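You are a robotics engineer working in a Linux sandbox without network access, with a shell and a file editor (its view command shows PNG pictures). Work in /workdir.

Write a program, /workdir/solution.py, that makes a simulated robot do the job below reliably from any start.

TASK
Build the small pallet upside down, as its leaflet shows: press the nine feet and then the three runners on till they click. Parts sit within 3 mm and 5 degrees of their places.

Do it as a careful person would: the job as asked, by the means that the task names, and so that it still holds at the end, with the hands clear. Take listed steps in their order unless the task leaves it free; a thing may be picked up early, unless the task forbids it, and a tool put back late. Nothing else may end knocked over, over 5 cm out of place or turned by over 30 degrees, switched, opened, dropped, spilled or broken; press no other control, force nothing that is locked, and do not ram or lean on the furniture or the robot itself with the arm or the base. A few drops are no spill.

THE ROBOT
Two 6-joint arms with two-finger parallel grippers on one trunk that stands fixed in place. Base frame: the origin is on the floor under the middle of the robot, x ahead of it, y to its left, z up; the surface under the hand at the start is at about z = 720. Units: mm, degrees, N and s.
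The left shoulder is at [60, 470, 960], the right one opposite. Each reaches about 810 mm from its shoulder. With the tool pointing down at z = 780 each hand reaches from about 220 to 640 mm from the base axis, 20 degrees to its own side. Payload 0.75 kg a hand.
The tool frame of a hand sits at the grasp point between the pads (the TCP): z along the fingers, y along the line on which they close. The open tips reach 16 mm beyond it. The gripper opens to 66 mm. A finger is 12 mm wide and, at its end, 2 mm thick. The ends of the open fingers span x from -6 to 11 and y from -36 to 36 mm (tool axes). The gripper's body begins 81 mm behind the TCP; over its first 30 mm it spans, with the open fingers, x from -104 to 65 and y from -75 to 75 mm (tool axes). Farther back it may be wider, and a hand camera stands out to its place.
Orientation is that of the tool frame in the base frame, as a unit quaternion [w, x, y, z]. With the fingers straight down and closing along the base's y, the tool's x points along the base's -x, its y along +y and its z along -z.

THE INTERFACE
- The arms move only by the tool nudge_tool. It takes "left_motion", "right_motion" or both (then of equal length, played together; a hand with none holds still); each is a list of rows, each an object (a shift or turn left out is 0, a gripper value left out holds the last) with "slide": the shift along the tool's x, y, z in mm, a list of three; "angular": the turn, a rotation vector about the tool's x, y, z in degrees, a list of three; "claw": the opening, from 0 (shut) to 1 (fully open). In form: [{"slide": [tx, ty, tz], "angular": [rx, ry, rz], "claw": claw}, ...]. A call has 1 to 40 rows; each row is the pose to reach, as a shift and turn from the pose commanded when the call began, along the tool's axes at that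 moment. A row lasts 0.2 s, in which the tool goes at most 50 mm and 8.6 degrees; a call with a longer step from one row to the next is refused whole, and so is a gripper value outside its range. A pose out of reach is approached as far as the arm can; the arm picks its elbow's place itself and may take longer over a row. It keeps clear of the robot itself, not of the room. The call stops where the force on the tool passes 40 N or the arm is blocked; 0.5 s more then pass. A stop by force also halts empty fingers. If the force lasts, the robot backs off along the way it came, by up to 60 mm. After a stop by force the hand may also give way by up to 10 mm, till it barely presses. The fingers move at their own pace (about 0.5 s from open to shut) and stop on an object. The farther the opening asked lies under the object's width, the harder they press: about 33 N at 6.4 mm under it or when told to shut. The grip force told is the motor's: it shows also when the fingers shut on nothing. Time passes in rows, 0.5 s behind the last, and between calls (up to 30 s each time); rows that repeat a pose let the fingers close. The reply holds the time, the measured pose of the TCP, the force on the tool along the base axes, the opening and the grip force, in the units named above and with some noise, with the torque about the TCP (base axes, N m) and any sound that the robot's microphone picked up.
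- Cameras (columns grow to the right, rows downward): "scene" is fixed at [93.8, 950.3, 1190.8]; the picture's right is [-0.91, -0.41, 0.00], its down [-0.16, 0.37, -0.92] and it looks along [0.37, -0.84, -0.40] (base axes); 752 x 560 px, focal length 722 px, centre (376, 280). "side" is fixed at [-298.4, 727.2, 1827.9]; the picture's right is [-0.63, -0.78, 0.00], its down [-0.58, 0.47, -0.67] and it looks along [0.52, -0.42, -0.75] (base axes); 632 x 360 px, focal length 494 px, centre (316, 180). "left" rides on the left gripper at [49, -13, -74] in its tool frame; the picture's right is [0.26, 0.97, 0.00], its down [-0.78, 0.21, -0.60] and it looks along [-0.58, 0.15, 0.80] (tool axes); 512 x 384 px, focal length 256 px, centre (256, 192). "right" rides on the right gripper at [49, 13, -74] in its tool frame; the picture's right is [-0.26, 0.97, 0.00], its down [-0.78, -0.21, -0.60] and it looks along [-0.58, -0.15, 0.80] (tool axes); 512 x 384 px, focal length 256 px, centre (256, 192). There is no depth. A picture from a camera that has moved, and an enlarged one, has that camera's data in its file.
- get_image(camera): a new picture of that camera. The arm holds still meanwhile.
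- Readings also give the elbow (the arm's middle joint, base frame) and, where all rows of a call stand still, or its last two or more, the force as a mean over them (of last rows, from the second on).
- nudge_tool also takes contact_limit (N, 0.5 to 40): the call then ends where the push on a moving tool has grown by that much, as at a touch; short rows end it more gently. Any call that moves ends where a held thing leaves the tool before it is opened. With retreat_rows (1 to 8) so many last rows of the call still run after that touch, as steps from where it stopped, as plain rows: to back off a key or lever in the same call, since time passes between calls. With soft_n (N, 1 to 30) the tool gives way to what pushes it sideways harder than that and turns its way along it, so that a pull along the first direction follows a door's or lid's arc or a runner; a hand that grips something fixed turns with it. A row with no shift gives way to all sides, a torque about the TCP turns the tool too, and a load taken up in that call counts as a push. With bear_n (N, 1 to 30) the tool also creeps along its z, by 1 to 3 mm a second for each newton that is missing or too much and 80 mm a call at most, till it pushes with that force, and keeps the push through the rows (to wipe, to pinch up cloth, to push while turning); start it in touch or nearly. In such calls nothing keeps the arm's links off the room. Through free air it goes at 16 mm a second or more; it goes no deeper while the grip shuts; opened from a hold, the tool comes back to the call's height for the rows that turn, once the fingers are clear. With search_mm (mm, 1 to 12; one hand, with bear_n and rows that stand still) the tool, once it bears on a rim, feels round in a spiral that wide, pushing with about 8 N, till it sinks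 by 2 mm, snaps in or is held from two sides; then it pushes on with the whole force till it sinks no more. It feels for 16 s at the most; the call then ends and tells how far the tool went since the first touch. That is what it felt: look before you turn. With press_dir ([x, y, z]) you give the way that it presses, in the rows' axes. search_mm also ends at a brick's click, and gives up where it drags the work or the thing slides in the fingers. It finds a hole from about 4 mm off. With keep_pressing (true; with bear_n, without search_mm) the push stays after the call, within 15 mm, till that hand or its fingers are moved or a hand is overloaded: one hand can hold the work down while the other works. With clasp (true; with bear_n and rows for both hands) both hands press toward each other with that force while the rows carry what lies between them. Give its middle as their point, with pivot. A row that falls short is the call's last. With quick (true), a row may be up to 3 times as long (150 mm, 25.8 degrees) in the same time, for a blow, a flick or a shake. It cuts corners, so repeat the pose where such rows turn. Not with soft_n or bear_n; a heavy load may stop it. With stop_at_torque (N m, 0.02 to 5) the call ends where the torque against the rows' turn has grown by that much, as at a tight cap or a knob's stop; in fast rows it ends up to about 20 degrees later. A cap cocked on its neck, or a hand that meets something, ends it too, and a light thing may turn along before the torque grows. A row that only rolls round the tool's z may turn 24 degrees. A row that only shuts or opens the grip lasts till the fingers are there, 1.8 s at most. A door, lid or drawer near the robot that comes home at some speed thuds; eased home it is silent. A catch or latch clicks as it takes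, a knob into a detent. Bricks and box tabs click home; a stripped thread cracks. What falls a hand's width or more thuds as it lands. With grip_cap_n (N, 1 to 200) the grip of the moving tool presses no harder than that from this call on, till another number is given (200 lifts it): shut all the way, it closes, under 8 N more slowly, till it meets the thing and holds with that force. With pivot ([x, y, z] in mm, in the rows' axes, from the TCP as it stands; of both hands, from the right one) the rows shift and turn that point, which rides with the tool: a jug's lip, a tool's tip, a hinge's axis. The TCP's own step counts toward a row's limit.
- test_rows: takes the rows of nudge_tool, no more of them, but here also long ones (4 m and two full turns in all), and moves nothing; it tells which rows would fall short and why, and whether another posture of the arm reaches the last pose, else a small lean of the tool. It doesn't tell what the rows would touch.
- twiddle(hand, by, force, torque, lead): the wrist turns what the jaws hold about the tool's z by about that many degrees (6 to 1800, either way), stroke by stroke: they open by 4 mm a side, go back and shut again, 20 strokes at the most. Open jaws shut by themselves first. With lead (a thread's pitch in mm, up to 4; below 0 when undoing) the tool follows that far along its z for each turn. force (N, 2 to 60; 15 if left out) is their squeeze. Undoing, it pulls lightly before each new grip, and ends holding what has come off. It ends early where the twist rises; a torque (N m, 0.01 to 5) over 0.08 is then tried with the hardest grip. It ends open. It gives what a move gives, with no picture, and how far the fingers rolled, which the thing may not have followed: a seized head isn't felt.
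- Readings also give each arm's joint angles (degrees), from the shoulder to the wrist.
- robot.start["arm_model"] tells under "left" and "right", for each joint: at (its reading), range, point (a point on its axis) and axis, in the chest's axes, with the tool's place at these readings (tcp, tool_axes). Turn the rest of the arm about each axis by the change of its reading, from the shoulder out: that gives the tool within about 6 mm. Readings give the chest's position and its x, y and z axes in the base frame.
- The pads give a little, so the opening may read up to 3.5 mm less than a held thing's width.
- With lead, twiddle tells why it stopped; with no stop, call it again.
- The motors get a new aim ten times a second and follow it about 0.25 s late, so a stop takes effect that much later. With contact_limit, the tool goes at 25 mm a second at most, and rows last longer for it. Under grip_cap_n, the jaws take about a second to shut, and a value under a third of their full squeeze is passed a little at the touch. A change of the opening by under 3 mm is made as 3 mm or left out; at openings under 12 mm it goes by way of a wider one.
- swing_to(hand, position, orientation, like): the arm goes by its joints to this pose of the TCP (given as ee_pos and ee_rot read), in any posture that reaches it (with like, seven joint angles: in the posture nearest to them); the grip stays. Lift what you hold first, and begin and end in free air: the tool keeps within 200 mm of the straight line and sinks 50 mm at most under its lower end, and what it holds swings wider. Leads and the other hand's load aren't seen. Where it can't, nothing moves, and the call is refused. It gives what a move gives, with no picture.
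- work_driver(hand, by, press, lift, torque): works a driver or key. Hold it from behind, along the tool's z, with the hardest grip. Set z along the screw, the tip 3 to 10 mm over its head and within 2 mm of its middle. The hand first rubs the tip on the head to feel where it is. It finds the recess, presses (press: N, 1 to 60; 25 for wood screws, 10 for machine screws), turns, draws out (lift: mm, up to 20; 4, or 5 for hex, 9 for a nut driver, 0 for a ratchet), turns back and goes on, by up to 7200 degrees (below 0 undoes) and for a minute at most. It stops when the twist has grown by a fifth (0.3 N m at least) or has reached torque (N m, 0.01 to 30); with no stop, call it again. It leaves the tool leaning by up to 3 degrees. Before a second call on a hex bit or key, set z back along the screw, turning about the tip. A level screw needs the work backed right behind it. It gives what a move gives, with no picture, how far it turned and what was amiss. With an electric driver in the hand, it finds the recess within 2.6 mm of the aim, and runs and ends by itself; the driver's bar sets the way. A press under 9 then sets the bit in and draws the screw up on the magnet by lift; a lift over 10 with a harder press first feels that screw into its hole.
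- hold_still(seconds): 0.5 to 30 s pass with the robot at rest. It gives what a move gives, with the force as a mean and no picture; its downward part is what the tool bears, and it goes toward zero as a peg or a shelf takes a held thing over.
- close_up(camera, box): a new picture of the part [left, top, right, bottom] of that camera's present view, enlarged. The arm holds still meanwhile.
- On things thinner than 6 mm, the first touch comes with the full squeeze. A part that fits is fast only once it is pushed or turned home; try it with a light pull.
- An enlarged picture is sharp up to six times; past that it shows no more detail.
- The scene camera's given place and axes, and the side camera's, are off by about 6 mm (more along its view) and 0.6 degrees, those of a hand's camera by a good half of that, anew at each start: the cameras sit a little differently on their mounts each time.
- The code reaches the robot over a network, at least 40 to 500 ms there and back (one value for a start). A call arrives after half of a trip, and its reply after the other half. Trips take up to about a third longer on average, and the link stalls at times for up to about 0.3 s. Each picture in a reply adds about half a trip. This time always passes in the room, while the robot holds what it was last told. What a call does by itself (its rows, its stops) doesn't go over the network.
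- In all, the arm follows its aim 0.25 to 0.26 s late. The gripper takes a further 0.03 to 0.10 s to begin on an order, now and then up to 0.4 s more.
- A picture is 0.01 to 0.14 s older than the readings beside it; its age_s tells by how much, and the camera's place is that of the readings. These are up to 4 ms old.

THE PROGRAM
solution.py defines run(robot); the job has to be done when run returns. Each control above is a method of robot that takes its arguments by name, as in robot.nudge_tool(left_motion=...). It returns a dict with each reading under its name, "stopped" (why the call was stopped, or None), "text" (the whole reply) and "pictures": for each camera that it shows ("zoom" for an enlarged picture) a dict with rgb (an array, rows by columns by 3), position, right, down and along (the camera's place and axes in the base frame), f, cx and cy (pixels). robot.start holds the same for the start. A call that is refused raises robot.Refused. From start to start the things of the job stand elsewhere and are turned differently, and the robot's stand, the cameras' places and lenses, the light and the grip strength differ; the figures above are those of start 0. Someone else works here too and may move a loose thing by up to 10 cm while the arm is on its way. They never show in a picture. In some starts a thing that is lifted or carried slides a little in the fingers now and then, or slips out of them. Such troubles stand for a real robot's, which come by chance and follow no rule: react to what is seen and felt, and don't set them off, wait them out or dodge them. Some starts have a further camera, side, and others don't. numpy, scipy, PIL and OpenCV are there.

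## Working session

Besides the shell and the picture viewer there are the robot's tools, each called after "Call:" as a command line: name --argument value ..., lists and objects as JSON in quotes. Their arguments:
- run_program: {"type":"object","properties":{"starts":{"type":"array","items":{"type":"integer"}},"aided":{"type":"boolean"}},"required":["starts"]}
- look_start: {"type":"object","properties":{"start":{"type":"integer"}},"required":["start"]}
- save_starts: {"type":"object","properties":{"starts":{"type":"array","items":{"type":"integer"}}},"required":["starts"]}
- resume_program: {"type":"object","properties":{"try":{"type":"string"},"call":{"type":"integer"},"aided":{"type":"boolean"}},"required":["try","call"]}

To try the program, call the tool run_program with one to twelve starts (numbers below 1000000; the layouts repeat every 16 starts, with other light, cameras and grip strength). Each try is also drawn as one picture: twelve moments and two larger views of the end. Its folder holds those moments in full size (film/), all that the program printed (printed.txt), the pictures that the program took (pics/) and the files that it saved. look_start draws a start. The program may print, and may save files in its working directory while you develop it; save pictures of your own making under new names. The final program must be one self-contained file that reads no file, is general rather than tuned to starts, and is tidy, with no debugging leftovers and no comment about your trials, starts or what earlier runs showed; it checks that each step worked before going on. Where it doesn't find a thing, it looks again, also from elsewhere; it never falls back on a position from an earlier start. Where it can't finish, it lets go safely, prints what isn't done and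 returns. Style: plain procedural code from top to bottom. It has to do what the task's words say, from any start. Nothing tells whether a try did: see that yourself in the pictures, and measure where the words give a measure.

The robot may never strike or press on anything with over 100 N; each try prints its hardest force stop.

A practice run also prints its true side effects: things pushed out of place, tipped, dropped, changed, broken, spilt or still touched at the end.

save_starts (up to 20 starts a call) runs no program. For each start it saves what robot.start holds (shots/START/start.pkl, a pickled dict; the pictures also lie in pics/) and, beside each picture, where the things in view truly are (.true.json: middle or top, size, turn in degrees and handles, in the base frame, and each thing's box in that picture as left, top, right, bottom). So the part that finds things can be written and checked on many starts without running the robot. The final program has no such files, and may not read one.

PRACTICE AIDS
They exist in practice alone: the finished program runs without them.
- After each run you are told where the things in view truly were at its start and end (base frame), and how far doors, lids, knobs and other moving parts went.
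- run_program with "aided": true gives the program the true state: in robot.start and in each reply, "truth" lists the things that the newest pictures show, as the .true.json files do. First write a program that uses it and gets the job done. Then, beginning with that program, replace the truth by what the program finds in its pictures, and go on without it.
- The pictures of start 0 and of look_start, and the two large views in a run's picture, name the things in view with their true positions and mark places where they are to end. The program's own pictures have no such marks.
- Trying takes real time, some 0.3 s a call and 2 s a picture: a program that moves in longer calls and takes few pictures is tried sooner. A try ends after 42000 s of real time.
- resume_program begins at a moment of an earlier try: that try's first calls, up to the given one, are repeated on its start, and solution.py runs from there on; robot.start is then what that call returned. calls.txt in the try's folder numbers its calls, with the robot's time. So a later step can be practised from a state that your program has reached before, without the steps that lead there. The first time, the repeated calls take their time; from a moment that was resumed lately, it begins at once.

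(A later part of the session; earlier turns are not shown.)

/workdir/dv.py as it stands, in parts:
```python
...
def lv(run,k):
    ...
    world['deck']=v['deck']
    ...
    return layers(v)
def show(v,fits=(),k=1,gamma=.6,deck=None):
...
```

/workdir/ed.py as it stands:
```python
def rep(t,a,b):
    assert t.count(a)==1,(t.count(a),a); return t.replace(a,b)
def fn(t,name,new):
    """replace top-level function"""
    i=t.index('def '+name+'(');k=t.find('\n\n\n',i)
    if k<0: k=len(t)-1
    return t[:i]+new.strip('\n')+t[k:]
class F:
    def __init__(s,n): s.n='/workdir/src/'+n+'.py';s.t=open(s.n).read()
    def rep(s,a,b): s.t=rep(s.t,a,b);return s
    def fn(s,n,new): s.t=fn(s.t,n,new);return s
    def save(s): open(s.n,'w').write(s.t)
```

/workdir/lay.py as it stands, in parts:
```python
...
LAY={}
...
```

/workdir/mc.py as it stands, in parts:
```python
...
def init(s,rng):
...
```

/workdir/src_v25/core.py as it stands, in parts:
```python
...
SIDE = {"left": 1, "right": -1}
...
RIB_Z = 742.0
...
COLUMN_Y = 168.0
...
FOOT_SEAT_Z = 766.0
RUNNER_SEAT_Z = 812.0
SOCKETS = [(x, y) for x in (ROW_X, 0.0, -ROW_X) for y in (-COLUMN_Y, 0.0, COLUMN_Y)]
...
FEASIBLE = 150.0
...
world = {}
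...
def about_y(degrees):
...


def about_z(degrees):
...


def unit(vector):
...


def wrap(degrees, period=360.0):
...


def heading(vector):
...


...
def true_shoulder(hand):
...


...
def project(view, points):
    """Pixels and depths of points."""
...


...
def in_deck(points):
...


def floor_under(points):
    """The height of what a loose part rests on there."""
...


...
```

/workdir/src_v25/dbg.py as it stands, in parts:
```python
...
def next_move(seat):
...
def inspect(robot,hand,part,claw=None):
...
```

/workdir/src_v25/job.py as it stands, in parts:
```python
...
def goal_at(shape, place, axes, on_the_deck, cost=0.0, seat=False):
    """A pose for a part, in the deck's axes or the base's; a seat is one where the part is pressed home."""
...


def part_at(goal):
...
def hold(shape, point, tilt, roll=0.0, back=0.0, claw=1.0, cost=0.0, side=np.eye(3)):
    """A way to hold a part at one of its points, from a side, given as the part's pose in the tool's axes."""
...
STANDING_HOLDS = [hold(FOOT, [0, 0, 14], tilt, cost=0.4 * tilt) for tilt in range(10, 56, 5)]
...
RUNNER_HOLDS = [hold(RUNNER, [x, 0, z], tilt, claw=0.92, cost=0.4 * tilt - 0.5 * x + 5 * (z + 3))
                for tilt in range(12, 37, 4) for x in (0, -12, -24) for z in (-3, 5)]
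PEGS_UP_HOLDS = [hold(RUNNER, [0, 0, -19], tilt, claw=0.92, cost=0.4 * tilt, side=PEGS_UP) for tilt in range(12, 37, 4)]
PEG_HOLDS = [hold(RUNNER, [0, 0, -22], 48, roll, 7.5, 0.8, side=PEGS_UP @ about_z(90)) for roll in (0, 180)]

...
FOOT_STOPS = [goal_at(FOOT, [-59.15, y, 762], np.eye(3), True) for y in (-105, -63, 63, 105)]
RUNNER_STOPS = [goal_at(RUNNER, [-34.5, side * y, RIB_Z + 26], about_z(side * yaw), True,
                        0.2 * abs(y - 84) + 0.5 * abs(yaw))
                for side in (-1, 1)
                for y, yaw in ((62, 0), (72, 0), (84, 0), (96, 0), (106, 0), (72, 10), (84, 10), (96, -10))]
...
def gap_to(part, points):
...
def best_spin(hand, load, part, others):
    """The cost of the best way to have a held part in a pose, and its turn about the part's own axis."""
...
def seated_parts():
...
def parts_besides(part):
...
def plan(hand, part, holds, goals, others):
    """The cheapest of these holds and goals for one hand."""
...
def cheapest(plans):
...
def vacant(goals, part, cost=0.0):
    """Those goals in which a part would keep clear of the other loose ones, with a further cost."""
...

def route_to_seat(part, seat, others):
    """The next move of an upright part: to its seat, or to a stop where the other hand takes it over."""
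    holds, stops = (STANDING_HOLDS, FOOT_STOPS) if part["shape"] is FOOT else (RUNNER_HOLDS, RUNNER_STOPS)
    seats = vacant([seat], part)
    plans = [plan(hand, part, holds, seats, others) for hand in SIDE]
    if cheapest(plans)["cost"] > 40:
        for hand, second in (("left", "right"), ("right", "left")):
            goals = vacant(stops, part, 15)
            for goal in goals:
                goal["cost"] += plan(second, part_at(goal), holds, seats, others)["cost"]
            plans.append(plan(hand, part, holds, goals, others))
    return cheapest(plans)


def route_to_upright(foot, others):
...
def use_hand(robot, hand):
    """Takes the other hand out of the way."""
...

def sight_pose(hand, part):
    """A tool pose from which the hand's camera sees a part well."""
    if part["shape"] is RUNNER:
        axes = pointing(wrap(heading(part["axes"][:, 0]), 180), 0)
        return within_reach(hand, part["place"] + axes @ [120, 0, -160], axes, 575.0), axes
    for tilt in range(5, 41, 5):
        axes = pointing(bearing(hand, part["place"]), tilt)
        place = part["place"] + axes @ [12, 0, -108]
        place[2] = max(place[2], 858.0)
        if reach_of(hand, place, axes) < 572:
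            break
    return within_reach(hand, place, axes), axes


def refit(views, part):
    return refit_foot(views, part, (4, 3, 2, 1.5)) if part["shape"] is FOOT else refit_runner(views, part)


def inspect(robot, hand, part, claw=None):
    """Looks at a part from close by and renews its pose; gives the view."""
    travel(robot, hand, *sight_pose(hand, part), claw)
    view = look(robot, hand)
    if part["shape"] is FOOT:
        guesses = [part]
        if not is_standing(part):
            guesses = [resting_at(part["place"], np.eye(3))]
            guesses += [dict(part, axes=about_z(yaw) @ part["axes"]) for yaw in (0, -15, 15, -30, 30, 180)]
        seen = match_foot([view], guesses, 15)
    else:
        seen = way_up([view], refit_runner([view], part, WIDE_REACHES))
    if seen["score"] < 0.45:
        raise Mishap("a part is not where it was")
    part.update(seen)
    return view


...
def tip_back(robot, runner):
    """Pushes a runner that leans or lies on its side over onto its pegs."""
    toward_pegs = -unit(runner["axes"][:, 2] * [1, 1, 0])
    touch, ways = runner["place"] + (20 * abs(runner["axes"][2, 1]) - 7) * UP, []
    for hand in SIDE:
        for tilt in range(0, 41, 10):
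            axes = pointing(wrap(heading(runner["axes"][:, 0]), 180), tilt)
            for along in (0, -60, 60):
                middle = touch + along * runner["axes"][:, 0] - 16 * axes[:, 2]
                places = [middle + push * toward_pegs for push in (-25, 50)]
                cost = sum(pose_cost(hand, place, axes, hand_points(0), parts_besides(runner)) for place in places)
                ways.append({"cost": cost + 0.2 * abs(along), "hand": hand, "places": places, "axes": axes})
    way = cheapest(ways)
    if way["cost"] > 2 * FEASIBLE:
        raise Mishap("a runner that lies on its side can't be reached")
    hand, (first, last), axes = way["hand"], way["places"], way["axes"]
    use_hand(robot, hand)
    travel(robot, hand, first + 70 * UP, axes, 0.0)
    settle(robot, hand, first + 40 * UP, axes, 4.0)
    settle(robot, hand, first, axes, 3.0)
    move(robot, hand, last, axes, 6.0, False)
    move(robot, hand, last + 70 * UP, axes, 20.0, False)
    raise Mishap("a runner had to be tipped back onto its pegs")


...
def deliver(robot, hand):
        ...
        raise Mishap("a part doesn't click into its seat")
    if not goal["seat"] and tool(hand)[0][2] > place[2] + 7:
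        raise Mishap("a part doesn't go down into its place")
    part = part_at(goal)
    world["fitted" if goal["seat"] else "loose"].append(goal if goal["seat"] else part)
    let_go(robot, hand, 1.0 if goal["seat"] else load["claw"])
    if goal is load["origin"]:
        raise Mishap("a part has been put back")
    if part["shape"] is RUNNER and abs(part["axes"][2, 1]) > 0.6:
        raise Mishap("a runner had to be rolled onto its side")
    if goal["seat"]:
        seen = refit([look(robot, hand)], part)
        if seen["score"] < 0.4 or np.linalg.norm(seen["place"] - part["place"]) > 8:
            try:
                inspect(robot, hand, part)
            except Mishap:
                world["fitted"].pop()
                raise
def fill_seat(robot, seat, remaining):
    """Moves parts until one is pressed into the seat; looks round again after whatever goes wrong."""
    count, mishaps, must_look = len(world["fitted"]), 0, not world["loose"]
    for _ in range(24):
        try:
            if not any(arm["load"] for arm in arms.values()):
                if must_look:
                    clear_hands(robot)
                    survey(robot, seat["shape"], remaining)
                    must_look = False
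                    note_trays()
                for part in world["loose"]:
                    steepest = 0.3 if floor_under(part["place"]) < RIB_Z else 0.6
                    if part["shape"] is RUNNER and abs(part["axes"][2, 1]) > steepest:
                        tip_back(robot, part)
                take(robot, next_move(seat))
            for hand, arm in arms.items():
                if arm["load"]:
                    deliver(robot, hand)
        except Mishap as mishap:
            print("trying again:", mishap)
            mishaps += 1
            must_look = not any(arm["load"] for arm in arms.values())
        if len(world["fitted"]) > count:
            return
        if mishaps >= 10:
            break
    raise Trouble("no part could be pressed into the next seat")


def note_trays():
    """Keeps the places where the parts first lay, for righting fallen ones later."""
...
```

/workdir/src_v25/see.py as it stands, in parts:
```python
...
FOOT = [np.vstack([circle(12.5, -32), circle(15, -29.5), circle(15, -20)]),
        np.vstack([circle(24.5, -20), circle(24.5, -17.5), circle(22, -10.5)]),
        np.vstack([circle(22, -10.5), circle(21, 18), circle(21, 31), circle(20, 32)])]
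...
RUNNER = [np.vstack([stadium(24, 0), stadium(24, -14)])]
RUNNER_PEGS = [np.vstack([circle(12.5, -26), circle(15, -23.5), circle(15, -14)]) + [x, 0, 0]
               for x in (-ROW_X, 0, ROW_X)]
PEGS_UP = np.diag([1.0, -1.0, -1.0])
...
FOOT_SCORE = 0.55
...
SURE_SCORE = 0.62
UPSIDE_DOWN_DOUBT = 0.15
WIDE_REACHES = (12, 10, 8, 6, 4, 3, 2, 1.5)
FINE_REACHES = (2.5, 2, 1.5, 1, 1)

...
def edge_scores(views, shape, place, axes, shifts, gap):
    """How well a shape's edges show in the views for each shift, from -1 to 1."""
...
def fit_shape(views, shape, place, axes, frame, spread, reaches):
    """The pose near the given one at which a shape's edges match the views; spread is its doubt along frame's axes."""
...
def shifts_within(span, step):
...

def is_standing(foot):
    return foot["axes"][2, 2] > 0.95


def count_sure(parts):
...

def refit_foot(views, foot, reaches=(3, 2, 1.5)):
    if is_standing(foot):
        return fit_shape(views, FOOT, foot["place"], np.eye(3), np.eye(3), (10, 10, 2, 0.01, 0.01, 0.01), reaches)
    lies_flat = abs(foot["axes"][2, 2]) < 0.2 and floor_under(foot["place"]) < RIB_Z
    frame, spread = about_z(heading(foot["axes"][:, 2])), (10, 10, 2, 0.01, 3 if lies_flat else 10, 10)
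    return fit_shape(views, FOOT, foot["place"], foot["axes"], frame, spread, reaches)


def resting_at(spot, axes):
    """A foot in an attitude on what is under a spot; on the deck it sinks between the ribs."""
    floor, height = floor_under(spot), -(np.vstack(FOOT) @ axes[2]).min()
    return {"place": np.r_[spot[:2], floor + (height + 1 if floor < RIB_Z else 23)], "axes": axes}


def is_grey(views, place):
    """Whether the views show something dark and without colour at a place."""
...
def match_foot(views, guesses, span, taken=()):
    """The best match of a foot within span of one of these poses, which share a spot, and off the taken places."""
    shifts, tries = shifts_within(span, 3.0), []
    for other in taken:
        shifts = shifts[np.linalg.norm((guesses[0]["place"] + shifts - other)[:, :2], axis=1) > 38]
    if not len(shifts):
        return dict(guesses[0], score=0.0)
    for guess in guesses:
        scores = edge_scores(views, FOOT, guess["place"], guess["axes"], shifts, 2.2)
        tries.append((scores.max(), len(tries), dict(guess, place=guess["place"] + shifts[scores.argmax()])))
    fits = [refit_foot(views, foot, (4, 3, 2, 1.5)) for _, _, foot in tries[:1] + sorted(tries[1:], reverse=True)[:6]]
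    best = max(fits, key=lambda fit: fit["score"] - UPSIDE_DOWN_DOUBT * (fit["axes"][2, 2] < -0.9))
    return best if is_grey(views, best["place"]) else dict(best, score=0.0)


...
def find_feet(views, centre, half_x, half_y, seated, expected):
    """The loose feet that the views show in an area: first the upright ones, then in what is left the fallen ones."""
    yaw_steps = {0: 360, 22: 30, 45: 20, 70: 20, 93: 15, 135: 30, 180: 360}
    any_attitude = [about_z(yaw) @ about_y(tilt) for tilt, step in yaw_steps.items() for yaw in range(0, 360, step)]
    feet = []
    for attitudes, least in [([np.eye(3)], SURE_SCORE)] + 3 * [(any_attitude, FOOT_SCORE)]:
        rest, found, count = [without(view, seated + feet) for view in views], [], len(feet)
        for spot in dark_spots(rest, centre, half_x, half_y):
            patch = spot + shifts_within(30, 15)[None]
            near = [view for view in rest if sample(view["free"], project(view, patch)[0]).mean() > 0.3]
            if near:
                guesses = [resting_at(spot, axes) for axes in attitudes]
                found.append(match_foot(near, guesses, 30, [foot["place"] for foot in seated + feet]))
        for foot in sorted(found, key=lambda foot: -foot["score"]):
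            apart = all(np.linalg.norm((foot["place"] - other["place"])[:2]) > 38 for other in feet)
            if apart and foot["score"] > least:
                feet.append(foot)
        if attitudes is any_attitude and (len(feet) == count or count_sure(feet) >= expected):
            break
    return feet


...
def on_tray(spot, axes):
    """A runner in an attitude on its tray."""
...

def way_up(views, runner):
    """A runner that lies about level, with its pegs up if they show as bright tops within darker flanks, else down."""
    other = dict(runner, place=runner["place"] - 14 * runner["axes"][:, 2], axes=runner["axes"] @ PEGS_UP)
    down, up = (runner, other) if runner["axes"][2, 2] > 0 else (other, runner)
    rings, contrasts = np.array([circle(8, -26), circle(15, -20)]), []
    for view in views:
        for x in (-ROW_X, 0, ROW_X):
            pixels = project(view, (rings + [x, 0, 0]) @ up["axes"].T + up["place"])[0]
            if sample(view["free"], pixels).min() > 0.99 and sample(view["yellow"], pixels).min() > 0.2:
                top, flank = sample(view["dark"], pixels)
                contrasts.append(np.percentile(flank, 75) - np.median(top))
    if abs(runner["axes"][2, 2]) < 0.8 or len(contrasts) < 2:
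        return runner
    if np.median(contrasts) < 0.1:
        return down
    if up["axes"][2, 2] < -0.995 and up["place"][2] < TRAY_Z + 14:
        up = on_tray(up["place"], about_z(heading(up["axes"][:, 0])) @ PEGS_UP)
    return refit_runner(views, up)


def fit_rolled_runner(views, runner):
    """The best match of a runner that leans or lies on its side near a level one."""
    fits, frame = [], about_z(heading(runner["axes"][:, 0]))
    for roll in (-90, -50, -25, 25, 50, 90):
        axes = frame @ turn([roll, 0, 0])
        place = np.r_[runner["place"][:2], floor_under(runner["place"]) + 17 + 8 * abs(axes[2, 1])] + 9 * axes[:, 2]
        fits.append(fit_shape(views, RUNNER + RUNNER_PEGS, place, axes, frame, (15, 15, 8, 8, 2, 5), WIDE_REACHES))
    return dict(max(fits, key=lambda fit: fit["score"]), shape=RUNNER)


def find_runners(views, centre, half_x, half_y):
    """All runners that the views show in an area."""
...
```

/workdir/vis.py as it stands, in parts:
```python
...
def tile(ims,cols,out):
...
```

View /workdir/v/a.png

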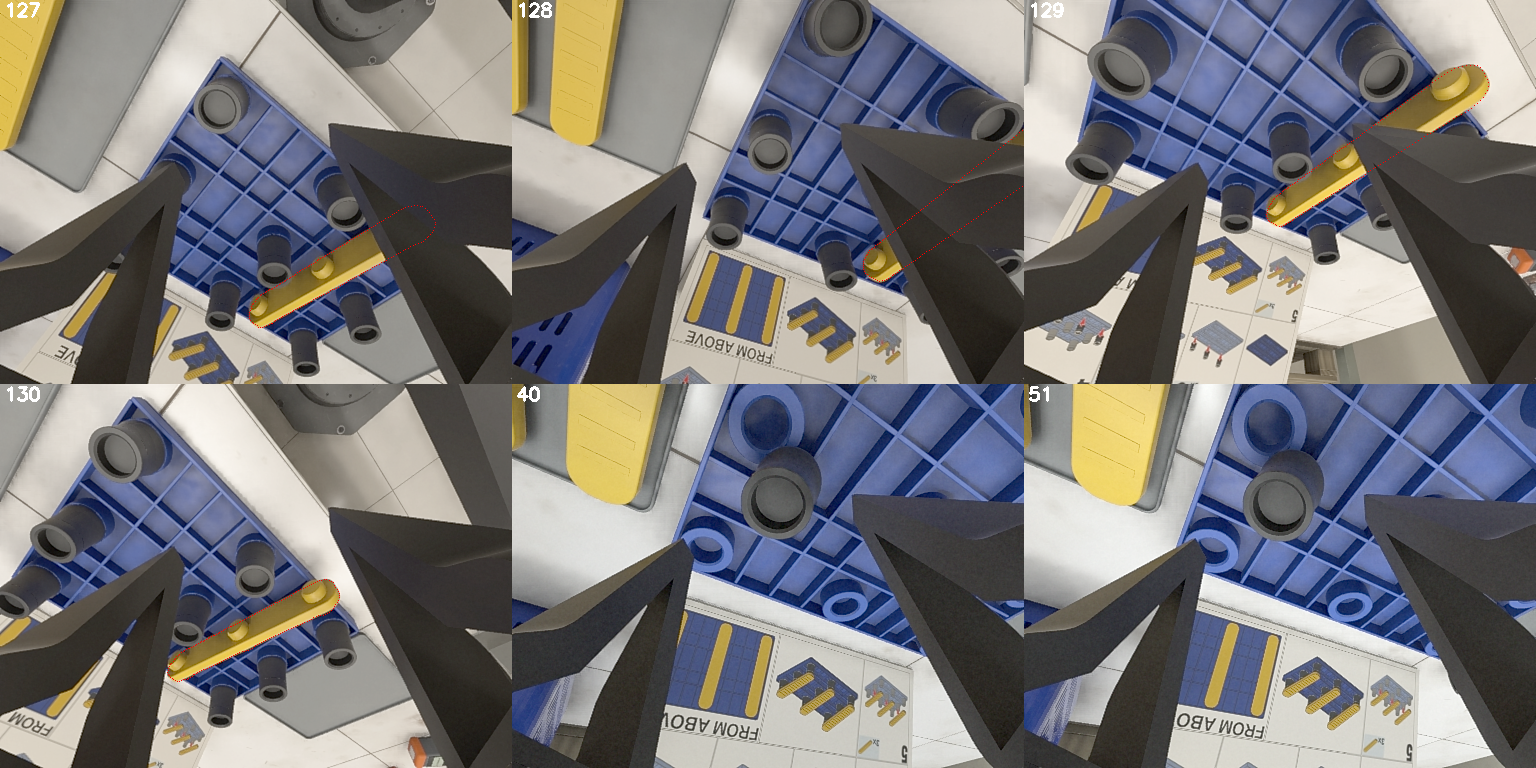

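```bash
cd /workdir && python - <<'E'
from ed import *
f=F('see')
f.fn('refit_foot','''
def refit_foot(views, foot, reaches=(3, 2, 1.5)):
    if foot["axes"][2, 2] > 0.998:
        return fit_shape(views, FOOT, foot["place"], np.eye(3), np.eye(3), (10, 10, 2, 0.01, 0.01, 0.01), reaches)
    lies_flat = abs(foot["axes"][2, 2]) < 0.2 and floor_under(foot["place"]) < RIB_Z
    frame, spread = about_z(heading(foot["axes"][:, 2])), (10, 10, 2, 0.01, 3 if lies_flat else 10, 10)
    if is_standing(foot):
        spread = (10, 10, 3, 6, 6, 0.01)
    return fit_shape(views, FOOT, foot["place"], foot["axes"], frame, spread, reaches)
''')
f.rep('''    yaw_steps = {0: 360, 22: 30, 45: 20, 70: 20, 93: 15, 135: 30, 180: 360}
    any_attitude = [about_z(yaw) @ about_y(tilt) for tilt, step in yaw_steps.items() for yaw in range(0, 360, step)]
''','')
f.rep('''3 * [(any_attitude, FOOT_SCORE)]''','''3 * [(ANY_ATTITUDE, FOOT_SCORE)]''')
f.rep('''if attitudes is any_attitude and''','''if attitudes is ANY_ATTITUDE and''')
f.rep('''def is_standing(foot):''','''ANY_ATTITUDE = [about_z(yaw) @ about_y(tilt)
                for tilt, step in ((0, 360), (12, 60), (25, 30), (45, 20), (70, 20), (93, 15), (135, 30), (180, 360))
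                for yaw in range(0, 360, step)]


def is_standing(foot):''')
f.rep('''    best = max(fits, key=lambda fit: fit["score"] - UPSIDE_DOWN_DOUBT * (fit["axes"][2, 2] < -0.9))
''','''    best = max(fits, key=lambda fit: fit["score"] - UPSIDE_DOWN_DOUBT * (fit["axes"][2, 2] < -0.9)
               - LEANING_DOUBT * (0.85 < fit["axes"][2, 2] < 0.998))
''')
f.rep('''UPSIDE_DOWN_DOUBT = 0.15
''','''UPSIDE_DOWN_DOUBT = 0.15
LEANING_DOUBT = 0.05
''')
f.rep('''def way_up(views, runner):
    """A runner that lies about level, with its pegs up if they show as bright tops within darker flanks, else down."""
    other = dict(runner, place=runner["place"] - 14 * runner["axes"][:, 2], axes=runner["axes"] @ PEGS_UP)
    down, up = (runner, other) if runner["axes"][2, 2] > 0 else (other, runner)
''','''def flipped(runner):
    """A runner whose board lies in the same place, with the pegs on its other face."""
    return dict(runner, place=runner["place"] - 14 * runner["axes"][:, 2], axes=runner["axes"] @ PEGS_UP)


def way_up(views, runner):
    """A runner that lies about level, with its pegs up if they show as bright tops within darker flanks, else down."""
    down, up = (runner, flipped(runner)) if runner["axes"][2, 2] > 0 else (flipped(runner), runner)
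''')
f.rep('''def fit_rolled_runner(views, runner):''','''def way_round(views, runner):
    """A runner that leans or lies on its side, with its pegs on the face where they match better."""
    frame = about_z(heading(runner["axes"][:, 0]))
    fits = [fit_shape(views, RUNNER + RUNNER_PEGS, pose["place"], pose["axes"], frame, (8, 8, 3, 3, 1, 3), (5, 3, 2, 1.5))
            for pose in (runner, flipped(runner))]
    return dict(max(fits, key=lambda fit: fit["score"]), shape=RUNNER)


def fit_rolled_runner(views, runner):''')
f.rep('''(15, 15, 8, 8, 2, 5), WIDE_REACHES))
    return dict(max(fits, key=lambda fit: fit["score"]), shape=RUNNER)''','''(15, 15, 8, 8, 2, 5), WIDE_REACHES))
    return way_round(views, max(fits, key=lambda fit: fit["score"]))''')
f.save()
f=F('job')
f.rep('''        seen = match_foot([view], guesses, 15)
    else:
''','''        seen = match_foot([view], guesses, 15)
        if seen["score"] < SURE_SCORE:
            seen = match_foot([view], [seen] + [resting_at(part["place"], axes) for axes in ANY_ATTITUDE], 15)
    elif is_rolled(part):
        seen = way_round([view], part)
    else:
''')
f.rep('''def sight_pose(hand, part):''','''def is_rolled(part):
    """Whether a part is a runner that leans too much to be gripped."""
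    return part["shape"] is RUNNER and abs(part["axes"][2, 1]) > (0.3 if floor_under(part["place"]) < RIB_Z else 0.6)


def sight_pose(hand, part):''')
f.rep('''                for part in world["loose"]:
                    steepest = 0.3 if floor_under(part["place"]) < RIB_Z else 0.6
                    if part["shape"] is RUNNER and abs(part["axes"][2, 1]) > steepest:
                        tip_back(robot, part)
''','''                for runner in filter(is_rolled, world["loose"]):
                    tip_back(robot, runner)
''')
f.rep('''    if part["shape"] is RUNNER and abs(part["axes"][2, 1]) > 0.6:
        raise''','''    if is_rolled(part):
        raise''')
f.rep('''    toward_pegs = -unit(''','''    nearer = min(SIDE, key=lambda hand: np.linalg.norm(runner["place"] - true_shoulder(hand)))
    use_hand(robot, nearer)
    inspect(robot, nearer, runner)
    toward_pegs = -unit(''')
f.save()
E
cat > t35.py <<'E'
from dv import *
world.update(loose=[],fitted=[],bench=[],rack=[],failed=[])
def D(p): return f"{p['place'].round(0)} t{np.degrees(np.arccos(np.clip(p['axes'][2,2],-1,1))):.0f} yaw{heading(p['axes'][:,2]):.0f} {p['score']:.2f}"
run='runs/044_start302'
for k in (40,51,62,73):
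    v=lv(run,k);part=[p for p in v['loose'] if p['place'][1]<0][0];part['shape']=FOOT
    t=time.time()
    seen=match_foot([v],[part],15);s2=match_foot([v], [seen] + [resting_at(part["place"], axes) for axes in ANY_ATTITUDE], 15)
    print(k,D(part),'|',D(seen),'|',D(s2),time.time()-t)
V=[lv(run,k) for k in range(36,40)]
print(D(match_foot(V,[resting_at(part["place"], axes) for axes in ANY_ATTITUDE],15)))
run='runs/044_start303'
for a,b in ((125,131),(174,184),(210,216)):
    V=[lv(run,k) for k in range(a,b)]
    print([D(r) for r in find_runners(V,world['deck'][:2]+[40,-180],300,440)])
E
python t35.py
```

```text
40 [448. -82. 767.] t0 yaw-14 0.67 | [445. -76. 767.] t0 yaw-99 0.40 | [449. -76. 765.] t134 yaw27 0.62 0.2091236114501953
51 [445. -81. 767.] t43 yaw-66 0.83 | [443. -70. 768.] t42 yaw-66 0.30 | [449. -76. 765.] t136 yaw25 0.63 0.21286702156066895
62 [448. -83. 766.] t0 yaw-139 0.66 | [445. -72. 767.] t0 yaw-97 0.39 | [449. -77. 765.] t139 yaw24 0.60 0.20642518997192383
73 [446. -81. 769.] t0 yaw-32 0.62 | [445. -75. 768.] t0 yaw-69 0.45 | [449. -76. 765.] t137 yaw28 0.61 0.2110614776611328
[448. -84. 766.] t139 yaw121 0.82
['[ 477. -280.  751.] t0 yaw-83 0.95', '[ 481. -358.  750.] t0 yaw-101 0.93', '[469. 166. 768.] t86 yaw85 0.92']
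['[474. 200. 745.] t180 yaw-155 0.94', '[497. 257. 813.] t4 yaw85 0.94', '[ 431. -277.  751.] t90 yaw91 0.66']
['[476. 204. 740.] t179 yaw-1 0.96', '[498. 260. 809.] t1 yaw178 0.94', '[ 477. -276.  749.] t91 yaw92 0.94']
```

```bash
cd /workdir && cat > t36.py <<'E'
from dv import *
world.update(loose=[],fitted=[],bench=[],rack=[],failed=[])
def D(p): return f"{p['place'].round(0)} t{np.degrees(np.arccos(np.clip(p['axes'][2,2],-1,1))):.0f} yaw{heading(p['axes'][:,2]):.0f} {p['score']:.2f}"
run='runs/044_start302'
V=[lv(run,k) for k in (36,37,38,39,40)]
best=None
for yaw in range(0,360,45):
    f=fit_shape(V,FOOT,np.array([448.,-81,771]),about_z(yaw)@about_y(14),np.eye(3),(10,10,5,10,10,.01),(6,5,4,3,2,1.5));print(D(f))
    if best is None or f['score']>best['score']: best=f
ims=[]
for v in V:
    print(v['k'],edge_scores([v],FOOT,best['place'],best['axes'],np.zeros((1,3)),1.0))
    im=show(v,[best],k=3);c=(project(v,best['place'])[0]*3).astype(int);x,y=np.clip(c-200,0,[1536-400,1152-400]);ims.append(im[y:y+400,x:x+400])
tile(ims,3,'v/a.png')
E
python t36.py
```

```text
[447. -81. 769.] t15 yaw-32 0.60
[446. -81. 769.] t7 yaw-32 0.62
[445. -79. 770.] t5 yaw145 0.62
[445. -80. 770.] t7 yaw-106 0.69
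[444. -78. 771.] t13 yaw-102 0.82
[444. -78. 771.] t13 yaw-100 0.83
[444. -78. 771.] t13 yaw-100 0.83
[446. -79. 771.] t21 yaw-53 0.67
36 [0.81]
37 [0.]
38 [0.77]
39 [0.76]
40 [0.64]
```

View /workdir/v/a.png

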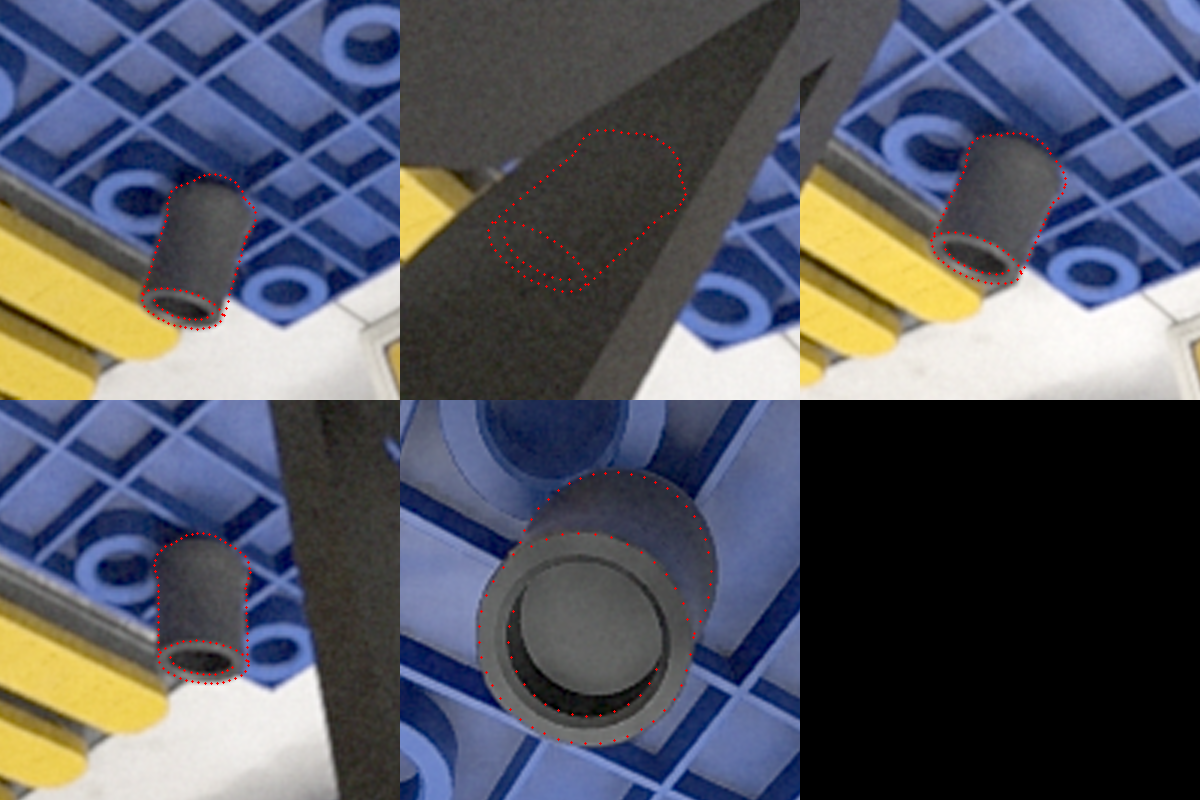

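```bash
cd /workdir && python - <<'E'
from ed import *
f=F('see')
f.fn('match_foot','''
def doubt_of(foot):
    """What is taken off a match for an unlikely attitude, or one in which the foot's hollow needn't show."""
    rise = foot["axes"][2, 2]
    return 0.15 if rise < -0.9 else 0.08 if rise < -0.5 else 0.04 if 0.85 < rise < 0.998 else 0.0


def match_foot(views, guesses, span, taken=()):
    """The best match of a foot within span of one of these poses, which share a spot, and off the taken places."""
    shifts, tries, best_by_tilt = shifts_within(span, 3.0), [], {}
    for other in taken:
        shifts = shifts[np.linalg.norm((guesses[0]["place"] + shifts - other)[:, :2], axis=1) > 38]
    if not len(shifts):
        return dict(guesses[0], score=0.0)
    for guess in guesses:
        scores = edge_scores(views, FOOT, guess["place"], guess["axes"], shifts, 2.2)
        tries.append(dict(guess, place=guess["place"] + shifts[scores.argmax()], score=scores.max()))
    for foot in sorted(tries, key=lambda foot: -foot["score"]):
        best_by_tilt.setdefault(round(foot["axes"][2, 2], 2), []).append(foot)
    leaders = [foot for feet in best_by_tilt.values() for foot in feet[:1]]
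    followers = sorted([foot for feet in best_by_tilt.values() for foot in feet[1:]], key=lambda foot: -foot["score"])
    fits = [refit_foot(views, foot, (4, 3, 2, 1.5)) for foot in leaders + followers[:4]]
    best = max(fits, key=lambda fit: fit["score"] - doubt_of(fit))
    return best if is_grey(views, best["place"]) else dict(best, score=0.0)
''')
f.rep('''UPSIDE_DOWN_DOUBT = 0.15
LEANING_DOUBT = 0.05
''','')
f.rep('''        spread = (10, 10, 3, 6, 6, 0.01)''','''        spread = (10, 10, 4, 8, 8, 0.01)''')
f.rep('''    floor, height = floor_under(spot), -(np.vstack(FOOT) @ axes[2]).min()
    return {"place": np.r_[spot[:2], floor + (height + 1 if floor < RIB_Z else 23)], "axes": axes}''','''    floor, height = floor_under(spot), -(np.vstack(FOOT) @ axes[2]).min()
    sunk = 28 if 0.85 < axes[2, 2] < 0.998 else 23
    return {"place": np.r_[spot[:2], floor + (height + 1 if floor < RIB_Z else sunk)], "axes": axes}''')
f.rep('''((0, 360), (12, 60), (25, 30), (45, 20)''','''((0, 360), (12, 30), (25, 30), (45, 20)''')
f.rep('''            if near:
''','''            if near and (attitudes is ANY_ATTITUDE or floor_under(spot) < RIB_Z):
''')
f.rep('''    """The loose feet that the views show in an area: first the upright ones, then in what is left the fallen ones."""''','''    """The loose feet that the views show in an area: first the upright ones beside the deck, then all others."""''')
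f.fn('refit_runner','''
def slid_to_match(views, shape, runner):
    """A runner's place, moved along its length if it matches clearly better there."""
    slides = np.outer(np.arange(-110, 111, 2.0), runner["axes"][:, 0])
    scores = edge_scores(views, shape, runner["place"], runner["axes"], slides, 2.0) + 0.08 * ~slides.any(1)
    return runner["place"] + slides[scores.argmax()]


def refit_runner(views, runner, reaches=(6, 4, 3, 2, 1.5)):
    """Fits a runner at its expected height and slope, unless another matches clearly better."""
    axes, frame = runner["axes"], about_z(heading(runner["axes"][:, 0]))
    shape = RUNNER if axes[2, 2] > 0 else RUNNER + RUNNER_PEGS
    place = slid_to_match(views, shape, runner)
    kept, free = [fit_shape(views, shape, place, axes, frame, spread, reaches)
                  for spread in ((15, 15, 0.3, 0.1, 0.05, 5), (15, 15, 3, 1, 1, 5))]
    return dict(free if free["score"] > kept["score"] + 0.035 else kept, shape=RUNNER)
''')
f.fn('way_round','''
def way_round(views, runner):
    """A runner that leans or lies on its side, with its pegs on the face where they match better."""
    shape, frame = RUNNER + RUNNER_PEGS, about_z(heading(runner["axes"][:, 0]))
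    fits = [fit_shape(views, shape, slid_to_match(views, shape, pose), pose["axes"], frame, (8, 8, 3, 3, 1, 3),
                      (6, 4, 3, 2, 1.5)) for pose in (runner, flipped(runner))]
    return dict(max(fits, key=lambda fit: fit["score"]), shape=RUNNER)
''')
f.save()
E
cat > t37.py <<'E'
"""replay all foot surveys after drops: python t37.py runs..."""
from dv import *
import re
def D(p): return f"{p['place'].round(0)} t{np.degrees(np.arccos(np.clip(p['axes'][2,2],-1,1))):.0f} {p['score']:.2f}"
for run in sys.argv[1:]:
    log=open(run+'/log.txt').read().split('\n');n=0
    for i,l in enumerate(log):
        m=re.match(r'survey views (\d+) (\d+) expected (\d+) (.*)',l)
        if not m: continue
        a,b,e=map(int,m.groups()[:3]);V=[lv(run,k) for k in range(a,b)];nf=V[0]['nfit']
        if nf>=9: break
        n+=1
        if n>6: break
        world.update(loose=[],bench=[],rack=[],failed=[],fitted=[goal_at(FOOT,[x,y,FOOT_SEAT_Z],np.eye(3),True,seat=True) for x,y in SOCKETS][:nf])
        lo=120 if b-a==6 else -260;t=time.process_time()
        F=find_feet(V,world['deck'][:2]+[40,(lo+620)/2],300,(620-lo)/2,seated_parts(),e);F=sorted(F,key=lambda p:-p['score'])
        old=[(np.array(x[0].split(),float),int(x[1]),float(x[2])) for x in re.findall(r"\[([-\d. ]+)\] t(\d+) ([\d.]+)",m.group(4))]
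        diff=[D(f) for f in F[:e] if not any(np.linalg.norm(f['place']-p)<4 and abs(np.degrees(np.arccos(np.clip(f['axes'][2,2],-1,1)))-t_)<6 for p,t_,_ in old)]
        gone=[f'{p} t{t_} {s}' for p,t_,s in old if not any(np.linalg.norm(f['place']-p)<4 and abs(np.degrees(np.arccos(np.clip(f['axes'][2,2],-1,1)))-t_)<6 for f in F[:e])]
        now=[x for x in log[max(0,i-6):i] if 'now' in x]
        print(run[-8:],a,b,'exp',e,'found',len(F),'sure',count_sure(F),f'{time.process_time()-t:.0f}s','NEW',diff,'OLD',gone,now if diff or gone else '',flush=True)
E
export OMP_NUM_THREADS=1 OPENBLAS_NUM_THREADS=1; python t35.py; (timeout 540 python t37.py runs/044_start30[0-3] > /tmp/a.txt) & (timeout 540 python t37.py runs/044_start30[4-7] > /tmp/b.txt); wait; cat /tmp/a.txt /tmp/b.txt
```

```text
40 [448. -82. 767.] t0 yaw-14 0.67 | [445. -76. 767.] t0 yaw-99 0.40 | [446. -75. 765.] t12 yaw-62 0.62 0.2573075294494629
51 [445. -81. 767.] t43 yaw-66 0.83 | [443. -70. 768.] t42 yaw-66 0.30 | [446. -78. 768.] t18 yaw-76 0.63 0.24012398719787598
62 [448. -83. 766.] t0 yaw-139 0.66 | [445. -72. 767.] t0 yaw-97 0.39 | [446. -76. 766.] t13 yaw-68 0.62 0.4095940589904785
73 [446. -81. 769.] t0 yaw-32 0.62 | [445. -75. 768.] t0 yaw-69 0.45 | [446. -77. 769.] t15 yaw-71 0.65 0.24062418937683105
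[447. -82. 769.] t35 yaw-73 0.83
['[ 477. -280.  751.] t0 yaw-83 0.95', '[ 481. -358.  750.] t0 yaw-101 0.93', '[469. 166. 768.] t86 yaw85 0.92']
['[474. 200. 745.] t178 yaw-91 0.95', '[497. 257. 813.] t4 yaw86 0.94', '[ 475. -276.  750.] t90 yaw91 0.93']
['[476. 204. 740.] t179 yaw-1 0.96', '[498. 260. 809.] t1 yaw178 0.94', '[ 477. -276.  749.] t91 yaw92 0.94']
start300 18 24 exp 9 found 9 sure 9 33s NEW [] OLD [] 
start300 30 40 exp 9 found 9 sure 9 45s NEW [] OLD [] 
start300 50 56 exp 9 found 9 sure 9 29s NEW [] OLD [] 
start300 63 69 exp 9 found 9 sure 9 28s NEW [] OLD [] 
start300 113 119 exp 3 found 3 sure 3 26s NEW [] OLD [] 
start300 151 157 exp 1 found 1 sure 1 26s NEW [] OLD [] 
start301 18 24 exp 9 found 9 sure 9 28s NEW [] OLD [] 
start301 45 51 exp 6 found 6 sure 6 24s NEW [] OLD [] 
start301 53 59 exp 6 found 6 sure 6 20s NEW [] OLD [] 
start301 61 67 exp 6 found 6 sure 6 28s NEW [] OLD [] 
start301 106 112 exp 1 found 1 sure 1 23s NEW [] OLD [] 
start302 18 24 exp 9 found 9 sure 9 26s NEW [] OLD [] 
start302 30 40 exp 9 found 9 sure 9 44s NEW ['[446. -82. 768.] t12 0.86'] OLD ['[448. -82. 767.] t0 0.67'] ['   now [([469.0, -62.0, 771.0], 14), ([607.0, 381.0, 743.0], 93)]']
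start302 41 51 exp 9 found 9 sure 9 45s NEW [] OLD [] 
start302 52 62 exp 9 found 9 sure 9 40s NEW ['[447. -83. 766.] t44 0.81'] OLD ['[448. -83. 766.] t0 0.66'] []
start302 63 73 exp 9 found 9 sure 9 50s NEW ['[445. -81. 769.] t12 0.84'] OLD ['[446. -81. 769.] t0 0.62'] []
start304 18 24 exp 9 found 9 sure 9 35s NEW [] OLD [] 
start304 30 40 exp 9 found 9 sure 9 47s NEW [] OLD [] 
start304 51 57 exp 8 found 8 sure 8 29s NEW [] OLD [] 
start304 74 80 exp 5 found 5 sure 5 28s NEW [] OLD [] 
start304 96 102 exp 3 found 3 sure 3 28s NEW [] OLD [] 
start305 18 24 exp 9 found 9 sure 9 25s NEW [] OLD [] 
start305 45 51 exp 6 found 6 sure 6 23s NEW [] OLD [] 
start305 53 59 exp 6 found 6 sure 6 19s NEW [] OLD [] 
start305 74 80 exp 4 found 4 sure 4 24s NEW [] OLD [] 
start306 18 24 exp 9 found 9 sure 9 30s NEW [] OLD [] 
start306 50 56 exp 5 found 5 sure 5 25s NEW [] OLD [] 
start306 77 83 exp 1 found 1 sure 1 22s NEW [] OLD [] 
start306 89 95 exp 1 found 1 sure 1 25s NEW [] OLD [] 
start306 97 103 exp 1 found 1 sure 1 28s NEW [] OLD [] 
start306 105 111 exp 1 found 2 sure 1 24s NEW [] OLD [] 
start307 18 24 exp 9 found 9 sure 9 29s NEW [] OLD [] 
start307 26 32 exp 9 found 9 sure 9 26s NEW [] OLD [] 
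start307 43 49 exp 8 found 8 sure 8 29s NEW [] OLD [] 
```

```bash
cd /workdir && python - <<'E'
from ed import *
f=F('job')
f.fn('route_to_seat','''
def route_to_seat(part, seat, others):
    """The next move of an upright part: to its seat, or to a stop where it can be taken anew."""
    is_foot, seats = part["shape"] is FOOT, vacant([seat], part)
    holds, stops = (STANDING_HOLDS, FOOT_STOPS) if is_foot else (RUNNER_HOLDS, RUNNER_STOPS)
    best = cheapest([plan(hand, part, holds, seats, others) for hand in SIDE])
    if best["cost"] <= 40:
        return best
    stops = vacant(stops, part, 15)
    for stop in stops:
        stop["cost"] += min(plan(hand, part_at(stop), holds, seats, others)["cost"] for hand in SIDE)
    holds = holds if is_foot else holds + OFF_MIDDLE_HOLDS
    return cheapest([best] + [plan(hand, part, holds, stops, others) for hand in SIDE])
''')
f.rep('''PEGS_UP_HOLDS = [hold(RUNNER, [0, 0, -19], tilt, claw=0.92, cost=0.4 * tilt, side=PEGS_UP) for tilt in range(12, 37, 4)]
''','''OFF_MIDDLE_HOLDS = [hold(RUNNER, [x, 0, 0], tilt, claw=0.92, cost=abs(x) + 0.4 * tilt)
                    for tilt in (5, 20, 35) for x in (-55, -40, 25, 40, 55)]
PEGS_UP_HOLDS = [hold(RUNNER, [x, 0, z], tilt, claw=0.92, cost=abs(x) + 0.4 * tilt, side=PEGS_UP)
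                 for tilt in (5, 15, 25, 35) for x, z in ((0, -19), (-35, -16), (35, -16), (-55, -16), (55, -16))]
''')
f.save()
E
cat > mr.py <<'E'
"""planner-only trials with dropped runners"""
exec(open('mc.py').read().split("if __name__=='__main__':\n    a,n")[0])
def rdrop(a,b,rng):
    for _ in range(400):
        p=a['place']+(b['place']-a['place'])*rng.uniform(0,1.0)+np.r_[rng.normal(0,20),rng.normal(0,35),0]
        yaw=heading(a['axes'][:,0])+rng.normal(0,9);up=rng.uniform()<.4;ax=about_z(yaw)@(PEGS_UP if up else np.eye(3))
        y=in_deck(p)[1]
        if -235<y<-190: continue
        if y<-200: r=on_tray(p,ax)
        else: r=dict(place=np.r_[p[:2],RIB_Z+(0 if up else rng.choice([15,26]))],axes=ax)
        r=dict(r,shape=RUNNER,score=.9);pts=np.vstack(RUNNER)@ax.T+r['place']
        if y>-200 and rng.uniform()<.15 and not up: r['place'][2]=824;pts=np.vstack(RUNNER+RUNNER_PEGS)@ax.T+r['place']
        if all(gap_to(o,pts)>-0.5 for o in parts_besides(None)): return r
def trial(seed,drop=True):
    rng=np.random.default_rng(seed);s=seed%16;init(s,rng);when=rng.integers(0,5) if drop else -1;n=0;out=[];worst=0;info=''
    world['fitted']=[goal_at(FOOT,[x,y,FOOT_SEAT_Z],np.eye(3),True,seat=True) for x,y in SOCKETS]
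    world['loose']=[dict(on_tray(np.array(t['centre'],float),about_z(wrap(t['yaw']+90,180))),shape=RUNNER,score=.9) for t in LAY[s] if t['name']=='pallet runner'];note_trays()
    for seat in [goal_at(RUNNER,[0,y,RUNNER_SEAT_Z],np.eye(3),True,seat=True) for y in (COLUMN_Y,0,-COLUMN_Y)]:
        for k in range(12):
            try: c=next_move(seat)
            except Mishap: return 'NONE',s,info,out
            part,g=c['part'],c['goal'];pose=part_at(g);o=parts_besides(part)
            own=best_spin(c['hand'],c['load'],part,o)[0],best_spin(c['hand'],c['load'],pose,o)[0]
            world['loose']=[p for p in world['loose'] if p is not part]
            kind='S' if g['seat'] else ('d' if g['on_deck'] else 'b')+('u' if is_standing(pose) else 'l' if abs(pose['axes'][2,2])<.5 else 'f')
            x=(c['load']['axes'].T@-c['load']['place'])[0]
            out.append(f"{c['hand'][0].upper()}{'' if is_standing(part) else '_'}{kind}{own[0]:.0f}/{own[1]:.0f}x{x:.0f}")
            worst=max(worst,*own)
            if n==when:
                r=rdrop(part,pose,rng);world['loose'].append(r);out[-1]+='!'
                info=f"fit{len(world['fitted'])} at {in_deck(r['place'])} up{r['axes'][2,2]<0} yaw{heading(r['axes'][:,0]):.0f}";n+=1;continue
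            n+=1
            if g['seat']: world['fitted'].append(g);break
            if kind=='bl':
                pose=dict(on_tray(pose['place']-40*unit(pose['axes'][:,2]*[1,1,0]),about_z(heading(pose['axes'][:,0]))),shape=RUNNER)
                pts=np.vstack(RUNNER)@pose['axes'].T+pose['place']
                if any(gap_to(x,pts)<0 for x in o): out[-1]+='(hits)';pose=dict(part_at(g),**on_tray(g['place'],pose['axes']))
            world['loose'].append(pose)
        else: return 'LOOP',s,info,out
    return ('ok' if worst<FEASIBLE else f'hard{worst:.0f}'),s,info,out
a,n=int(sys.argv[2]),int(sys.argv[3]);res={}
for seed in range(a,a+n):
    t=time.process_time();r,s,info,out=trial(seed,'nodrop' not in sys.argv);res[r[:4]]=res.get(r[:4],0)+1
    if r!='ok' or 'v' in sys.argv or any('hits' in x for x in out): print(seed,r,'L',s,info,' '.join(out[:14]),f'{time.process_time()-t:.0f}s',flush=True)
print(res)
E
export OMP_NUM_THREADS=1 OPENBLAS_NUM_THREADS=1; (python mr.py src_v25 0 16 nodrop v > /tmp/a.txt; python mc.py src_v25 0 16 nodrop v >> /tmp/a.txt) & (python mr.py src 0 16 nodrop v > /tmp/b.txt; python mc.py src 0 16 nodrop v >> /tmp/b.txt); wait; head -17 /tmp/a.txt; diff <(sed 's/ [0-9]*s$//' /tmp/a.txt) <(sed 's/ [0-9]*s$//' /tmp/b.txt); (timeout 400 python mr.py src_v25 100 100 > /tmp/a.txt) & (timeout 400 python mr.py src 100 100 > /tmp/b.txt); wait; cat /tmp/a.txt; echo; cat /tmp/b.txt
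```

```text
0 ok L 0  Rdu7/13x-0 LS13/8x-0 Rdu6/13x-0 LS13/9x-0 RS8/9x-0 3s
1 ok L 1  Rdu8/12x-0 LS16/6x-0 Rdu7/12x-0 LS14/9x-0 RS10/8x-0 2s
2 ok L 2  Rdu6/13x-0 LS12/7x-0 Rdu6/13x-0 LS12/9x-0 RS6/9x-0 3s
3 ok L 3  Rdu11/16x-12 LS12/6x-12 Rdu11/16x-12 LS12/8x-12 RS10/8x-0 3s
4 ok L 4  Rdu6/12x-0 LS15/9x-0 Rdu4/12x-0 LS15/10x-0 RS3/8x-0 3s
5 ok L 5  Rdu8/12x-0 LS13/7x-0 Rdu8/12x-0 LS13/8x-0 RS13/8x-0 2s
6 ok L 6  Rdu7/13x-0 LS16/15x-12 RS33/22x-24 RS14/8x-0 3s
7 ok L 7  Rdu9/15x-0 LS16/10x-0 Rdu7/19x-0 LS16/10x-0 RS4/8x-0 3s
8 ok L 8  Rdu7/12x-0 LS13/7x-0 Rdu6/12x-0 LS13/8x-0 RS7/8x-0 3s
9 ok L 9  Rdu14/19x-0 LS12/6x-12 Rdu13/20x-12 LS14/8x-12 RS5/15x-0 3s
10 ok L 10  Rdu29/50x-12 LS15/7x-12 RS14/14x-24 RS3/7x-0 4s
11 ok L 11  Rdu18/19x-24 LS14/8x-12 RS4/11x-0 RS2/7x-0 1s
12 ok L 12  Rdu23/19x-0 LS14/8x-12 RS12/11x-24 RS7/7x-0 1s
13 ok L 13  Rdu9/12x-0 LS15/8x-0 Rdu8/12x-0 LS15/9x-0 RS10/8x-0 3s
14 ok L 14  Rdu8/12x-0 LS13/7x-0 Rdu8/12x-0 LS13/8x-0 RS14/8x-0 2s
15 ok L 15  Rdu10/20x-0 LS16/12x-0 Rdu6/19x-24 LS16/12x-0 RS5/8x-0 3s
{'ok': 16}
103 hard187 L 7 fit10 at [ 18. -65. 757.] upFalse yaw-8 Rdu9/15x-0 LS16/10x-0 Rdu7/19x-0 LS16/10x-0! LS187/10x-24 RS4/8x-0 4s
160 NONE L 0 fit9 at [-11.  58. 742.] upTrue yaw-1 Rdu7/13x-0 LS13/8x-0! Rdu6/13x-0 LS13/8x-0 Rdu8/13x-0 LS13/9x-0 3s
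176 NONE L 0 fit10 at [ 24. -58. 757.] upFalse yaw-9 Rdu7/13x-0 LS13/8x-0 Rdu6/13x-0 LS13/9x-0! RS39/46x-24 6s
177 NONE L 1 fit9 at [ -8. 107. 742.] upTrue yaw5 Rdu8/12x-0 LS16/6x-0! Rdu7/12x-0 LS16/6x-0 Rdu10/12x-0 LS14/9x-0 3s
187 ok L 11 fit9 at [-40. 109. 742.] upTrue yaw16 Rdu18/19x-24 LS14/8x-12! R_bl108/41x-0(hits) Rdu18/19x-24 LS14/8x-12 RS4/11x-0 RS2/7x-0 3s
189 ok L 13 fit9 at [-10. -71. 742.] upTrue yaw-1 Rdu9/12x-0 LS15/8x-0! R_bl18/48x-0(hits) Rdu9/12x-0 LS15/8x-0 Rdu8/12x-0 LS15/9x-0 RS10/8x-0 4s
{'ok': 96, 'hard': 1, 'NONE': 3}

134 LOOP L 6 fit10 at [ -10. -340.  724.] upTrue yaw-10 Rdu7/13x-0 LS16/15x-12 RS33/22x-24! Rdu14/13x-0 LS18/13x-0 R_bf13/9x0 R_bf9/9x0 R_bf9/9x0 R_bf9/9x0 R_bf9/9x0 R_bf9/9x0 R_bf9/9x0 R_bf9/9x0 R_bf9/9x0 6s
139 LOOP L 11 fit11 at [  60. -373.  724.] upTrue yaw7 Rdu18/19x-24 LS14/8x-12 RS4/11x-0 RS2/7x-0! R_bf9/10x0 R_bf10/10x0 R_bf10/10x0 R_bf10/10x0 R_bf10/10x0 R_bf10/10x0 R_bf10/10x0 R_bf10/10x0 R_bf10/10x0 R_bf10/10x0 2s
160 NONE L 0 fit9 at [-11.  58. 742.] upTrue yaw-1 Rdu7/13x-0 LS13/8x-0! Rdu6/13x-0 LS13/8x-0 Rdu8/13x-0 LS13/9x-0 4s
176 NONE L 0 fit10 at [ 24. -58. 757.] upFalse yaw-9 Rdu7/13x-0 LS13/8x-0 Rdu6/13x-0 LS13/9x-0! RS39/46x-24 6s
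177 NONE L 1 fit9 at [ -8. 107. 742.] upTrue yaw5 Rdu8/12x-0 LS16/6x-0! Rdu7/12x-0 LS16/6x-0 Rdu10/12x-0 LS14/9x-0 3s
187 ok L 11 fit9 at [-40. 109. 742.] upTrue yaw16 Rdu18/19x-24 LS14/8x-12! R_bl108/41x-0(hits) Rdu18/19x-24 LS14/8x-12 RS4/11x-0 RS2/7x-0 3s
189 ok L 13 fit9 at [-10. -71. 742.] upTrue yaw-1 Rdu9/12x-0 LS15/8x-0! R_bl18/48x-0(hits) Rdu9/12x-0 LS15/8x-0 Rdu8/12x-0 LS15/9x-0 RS10/8x-0 3s
```

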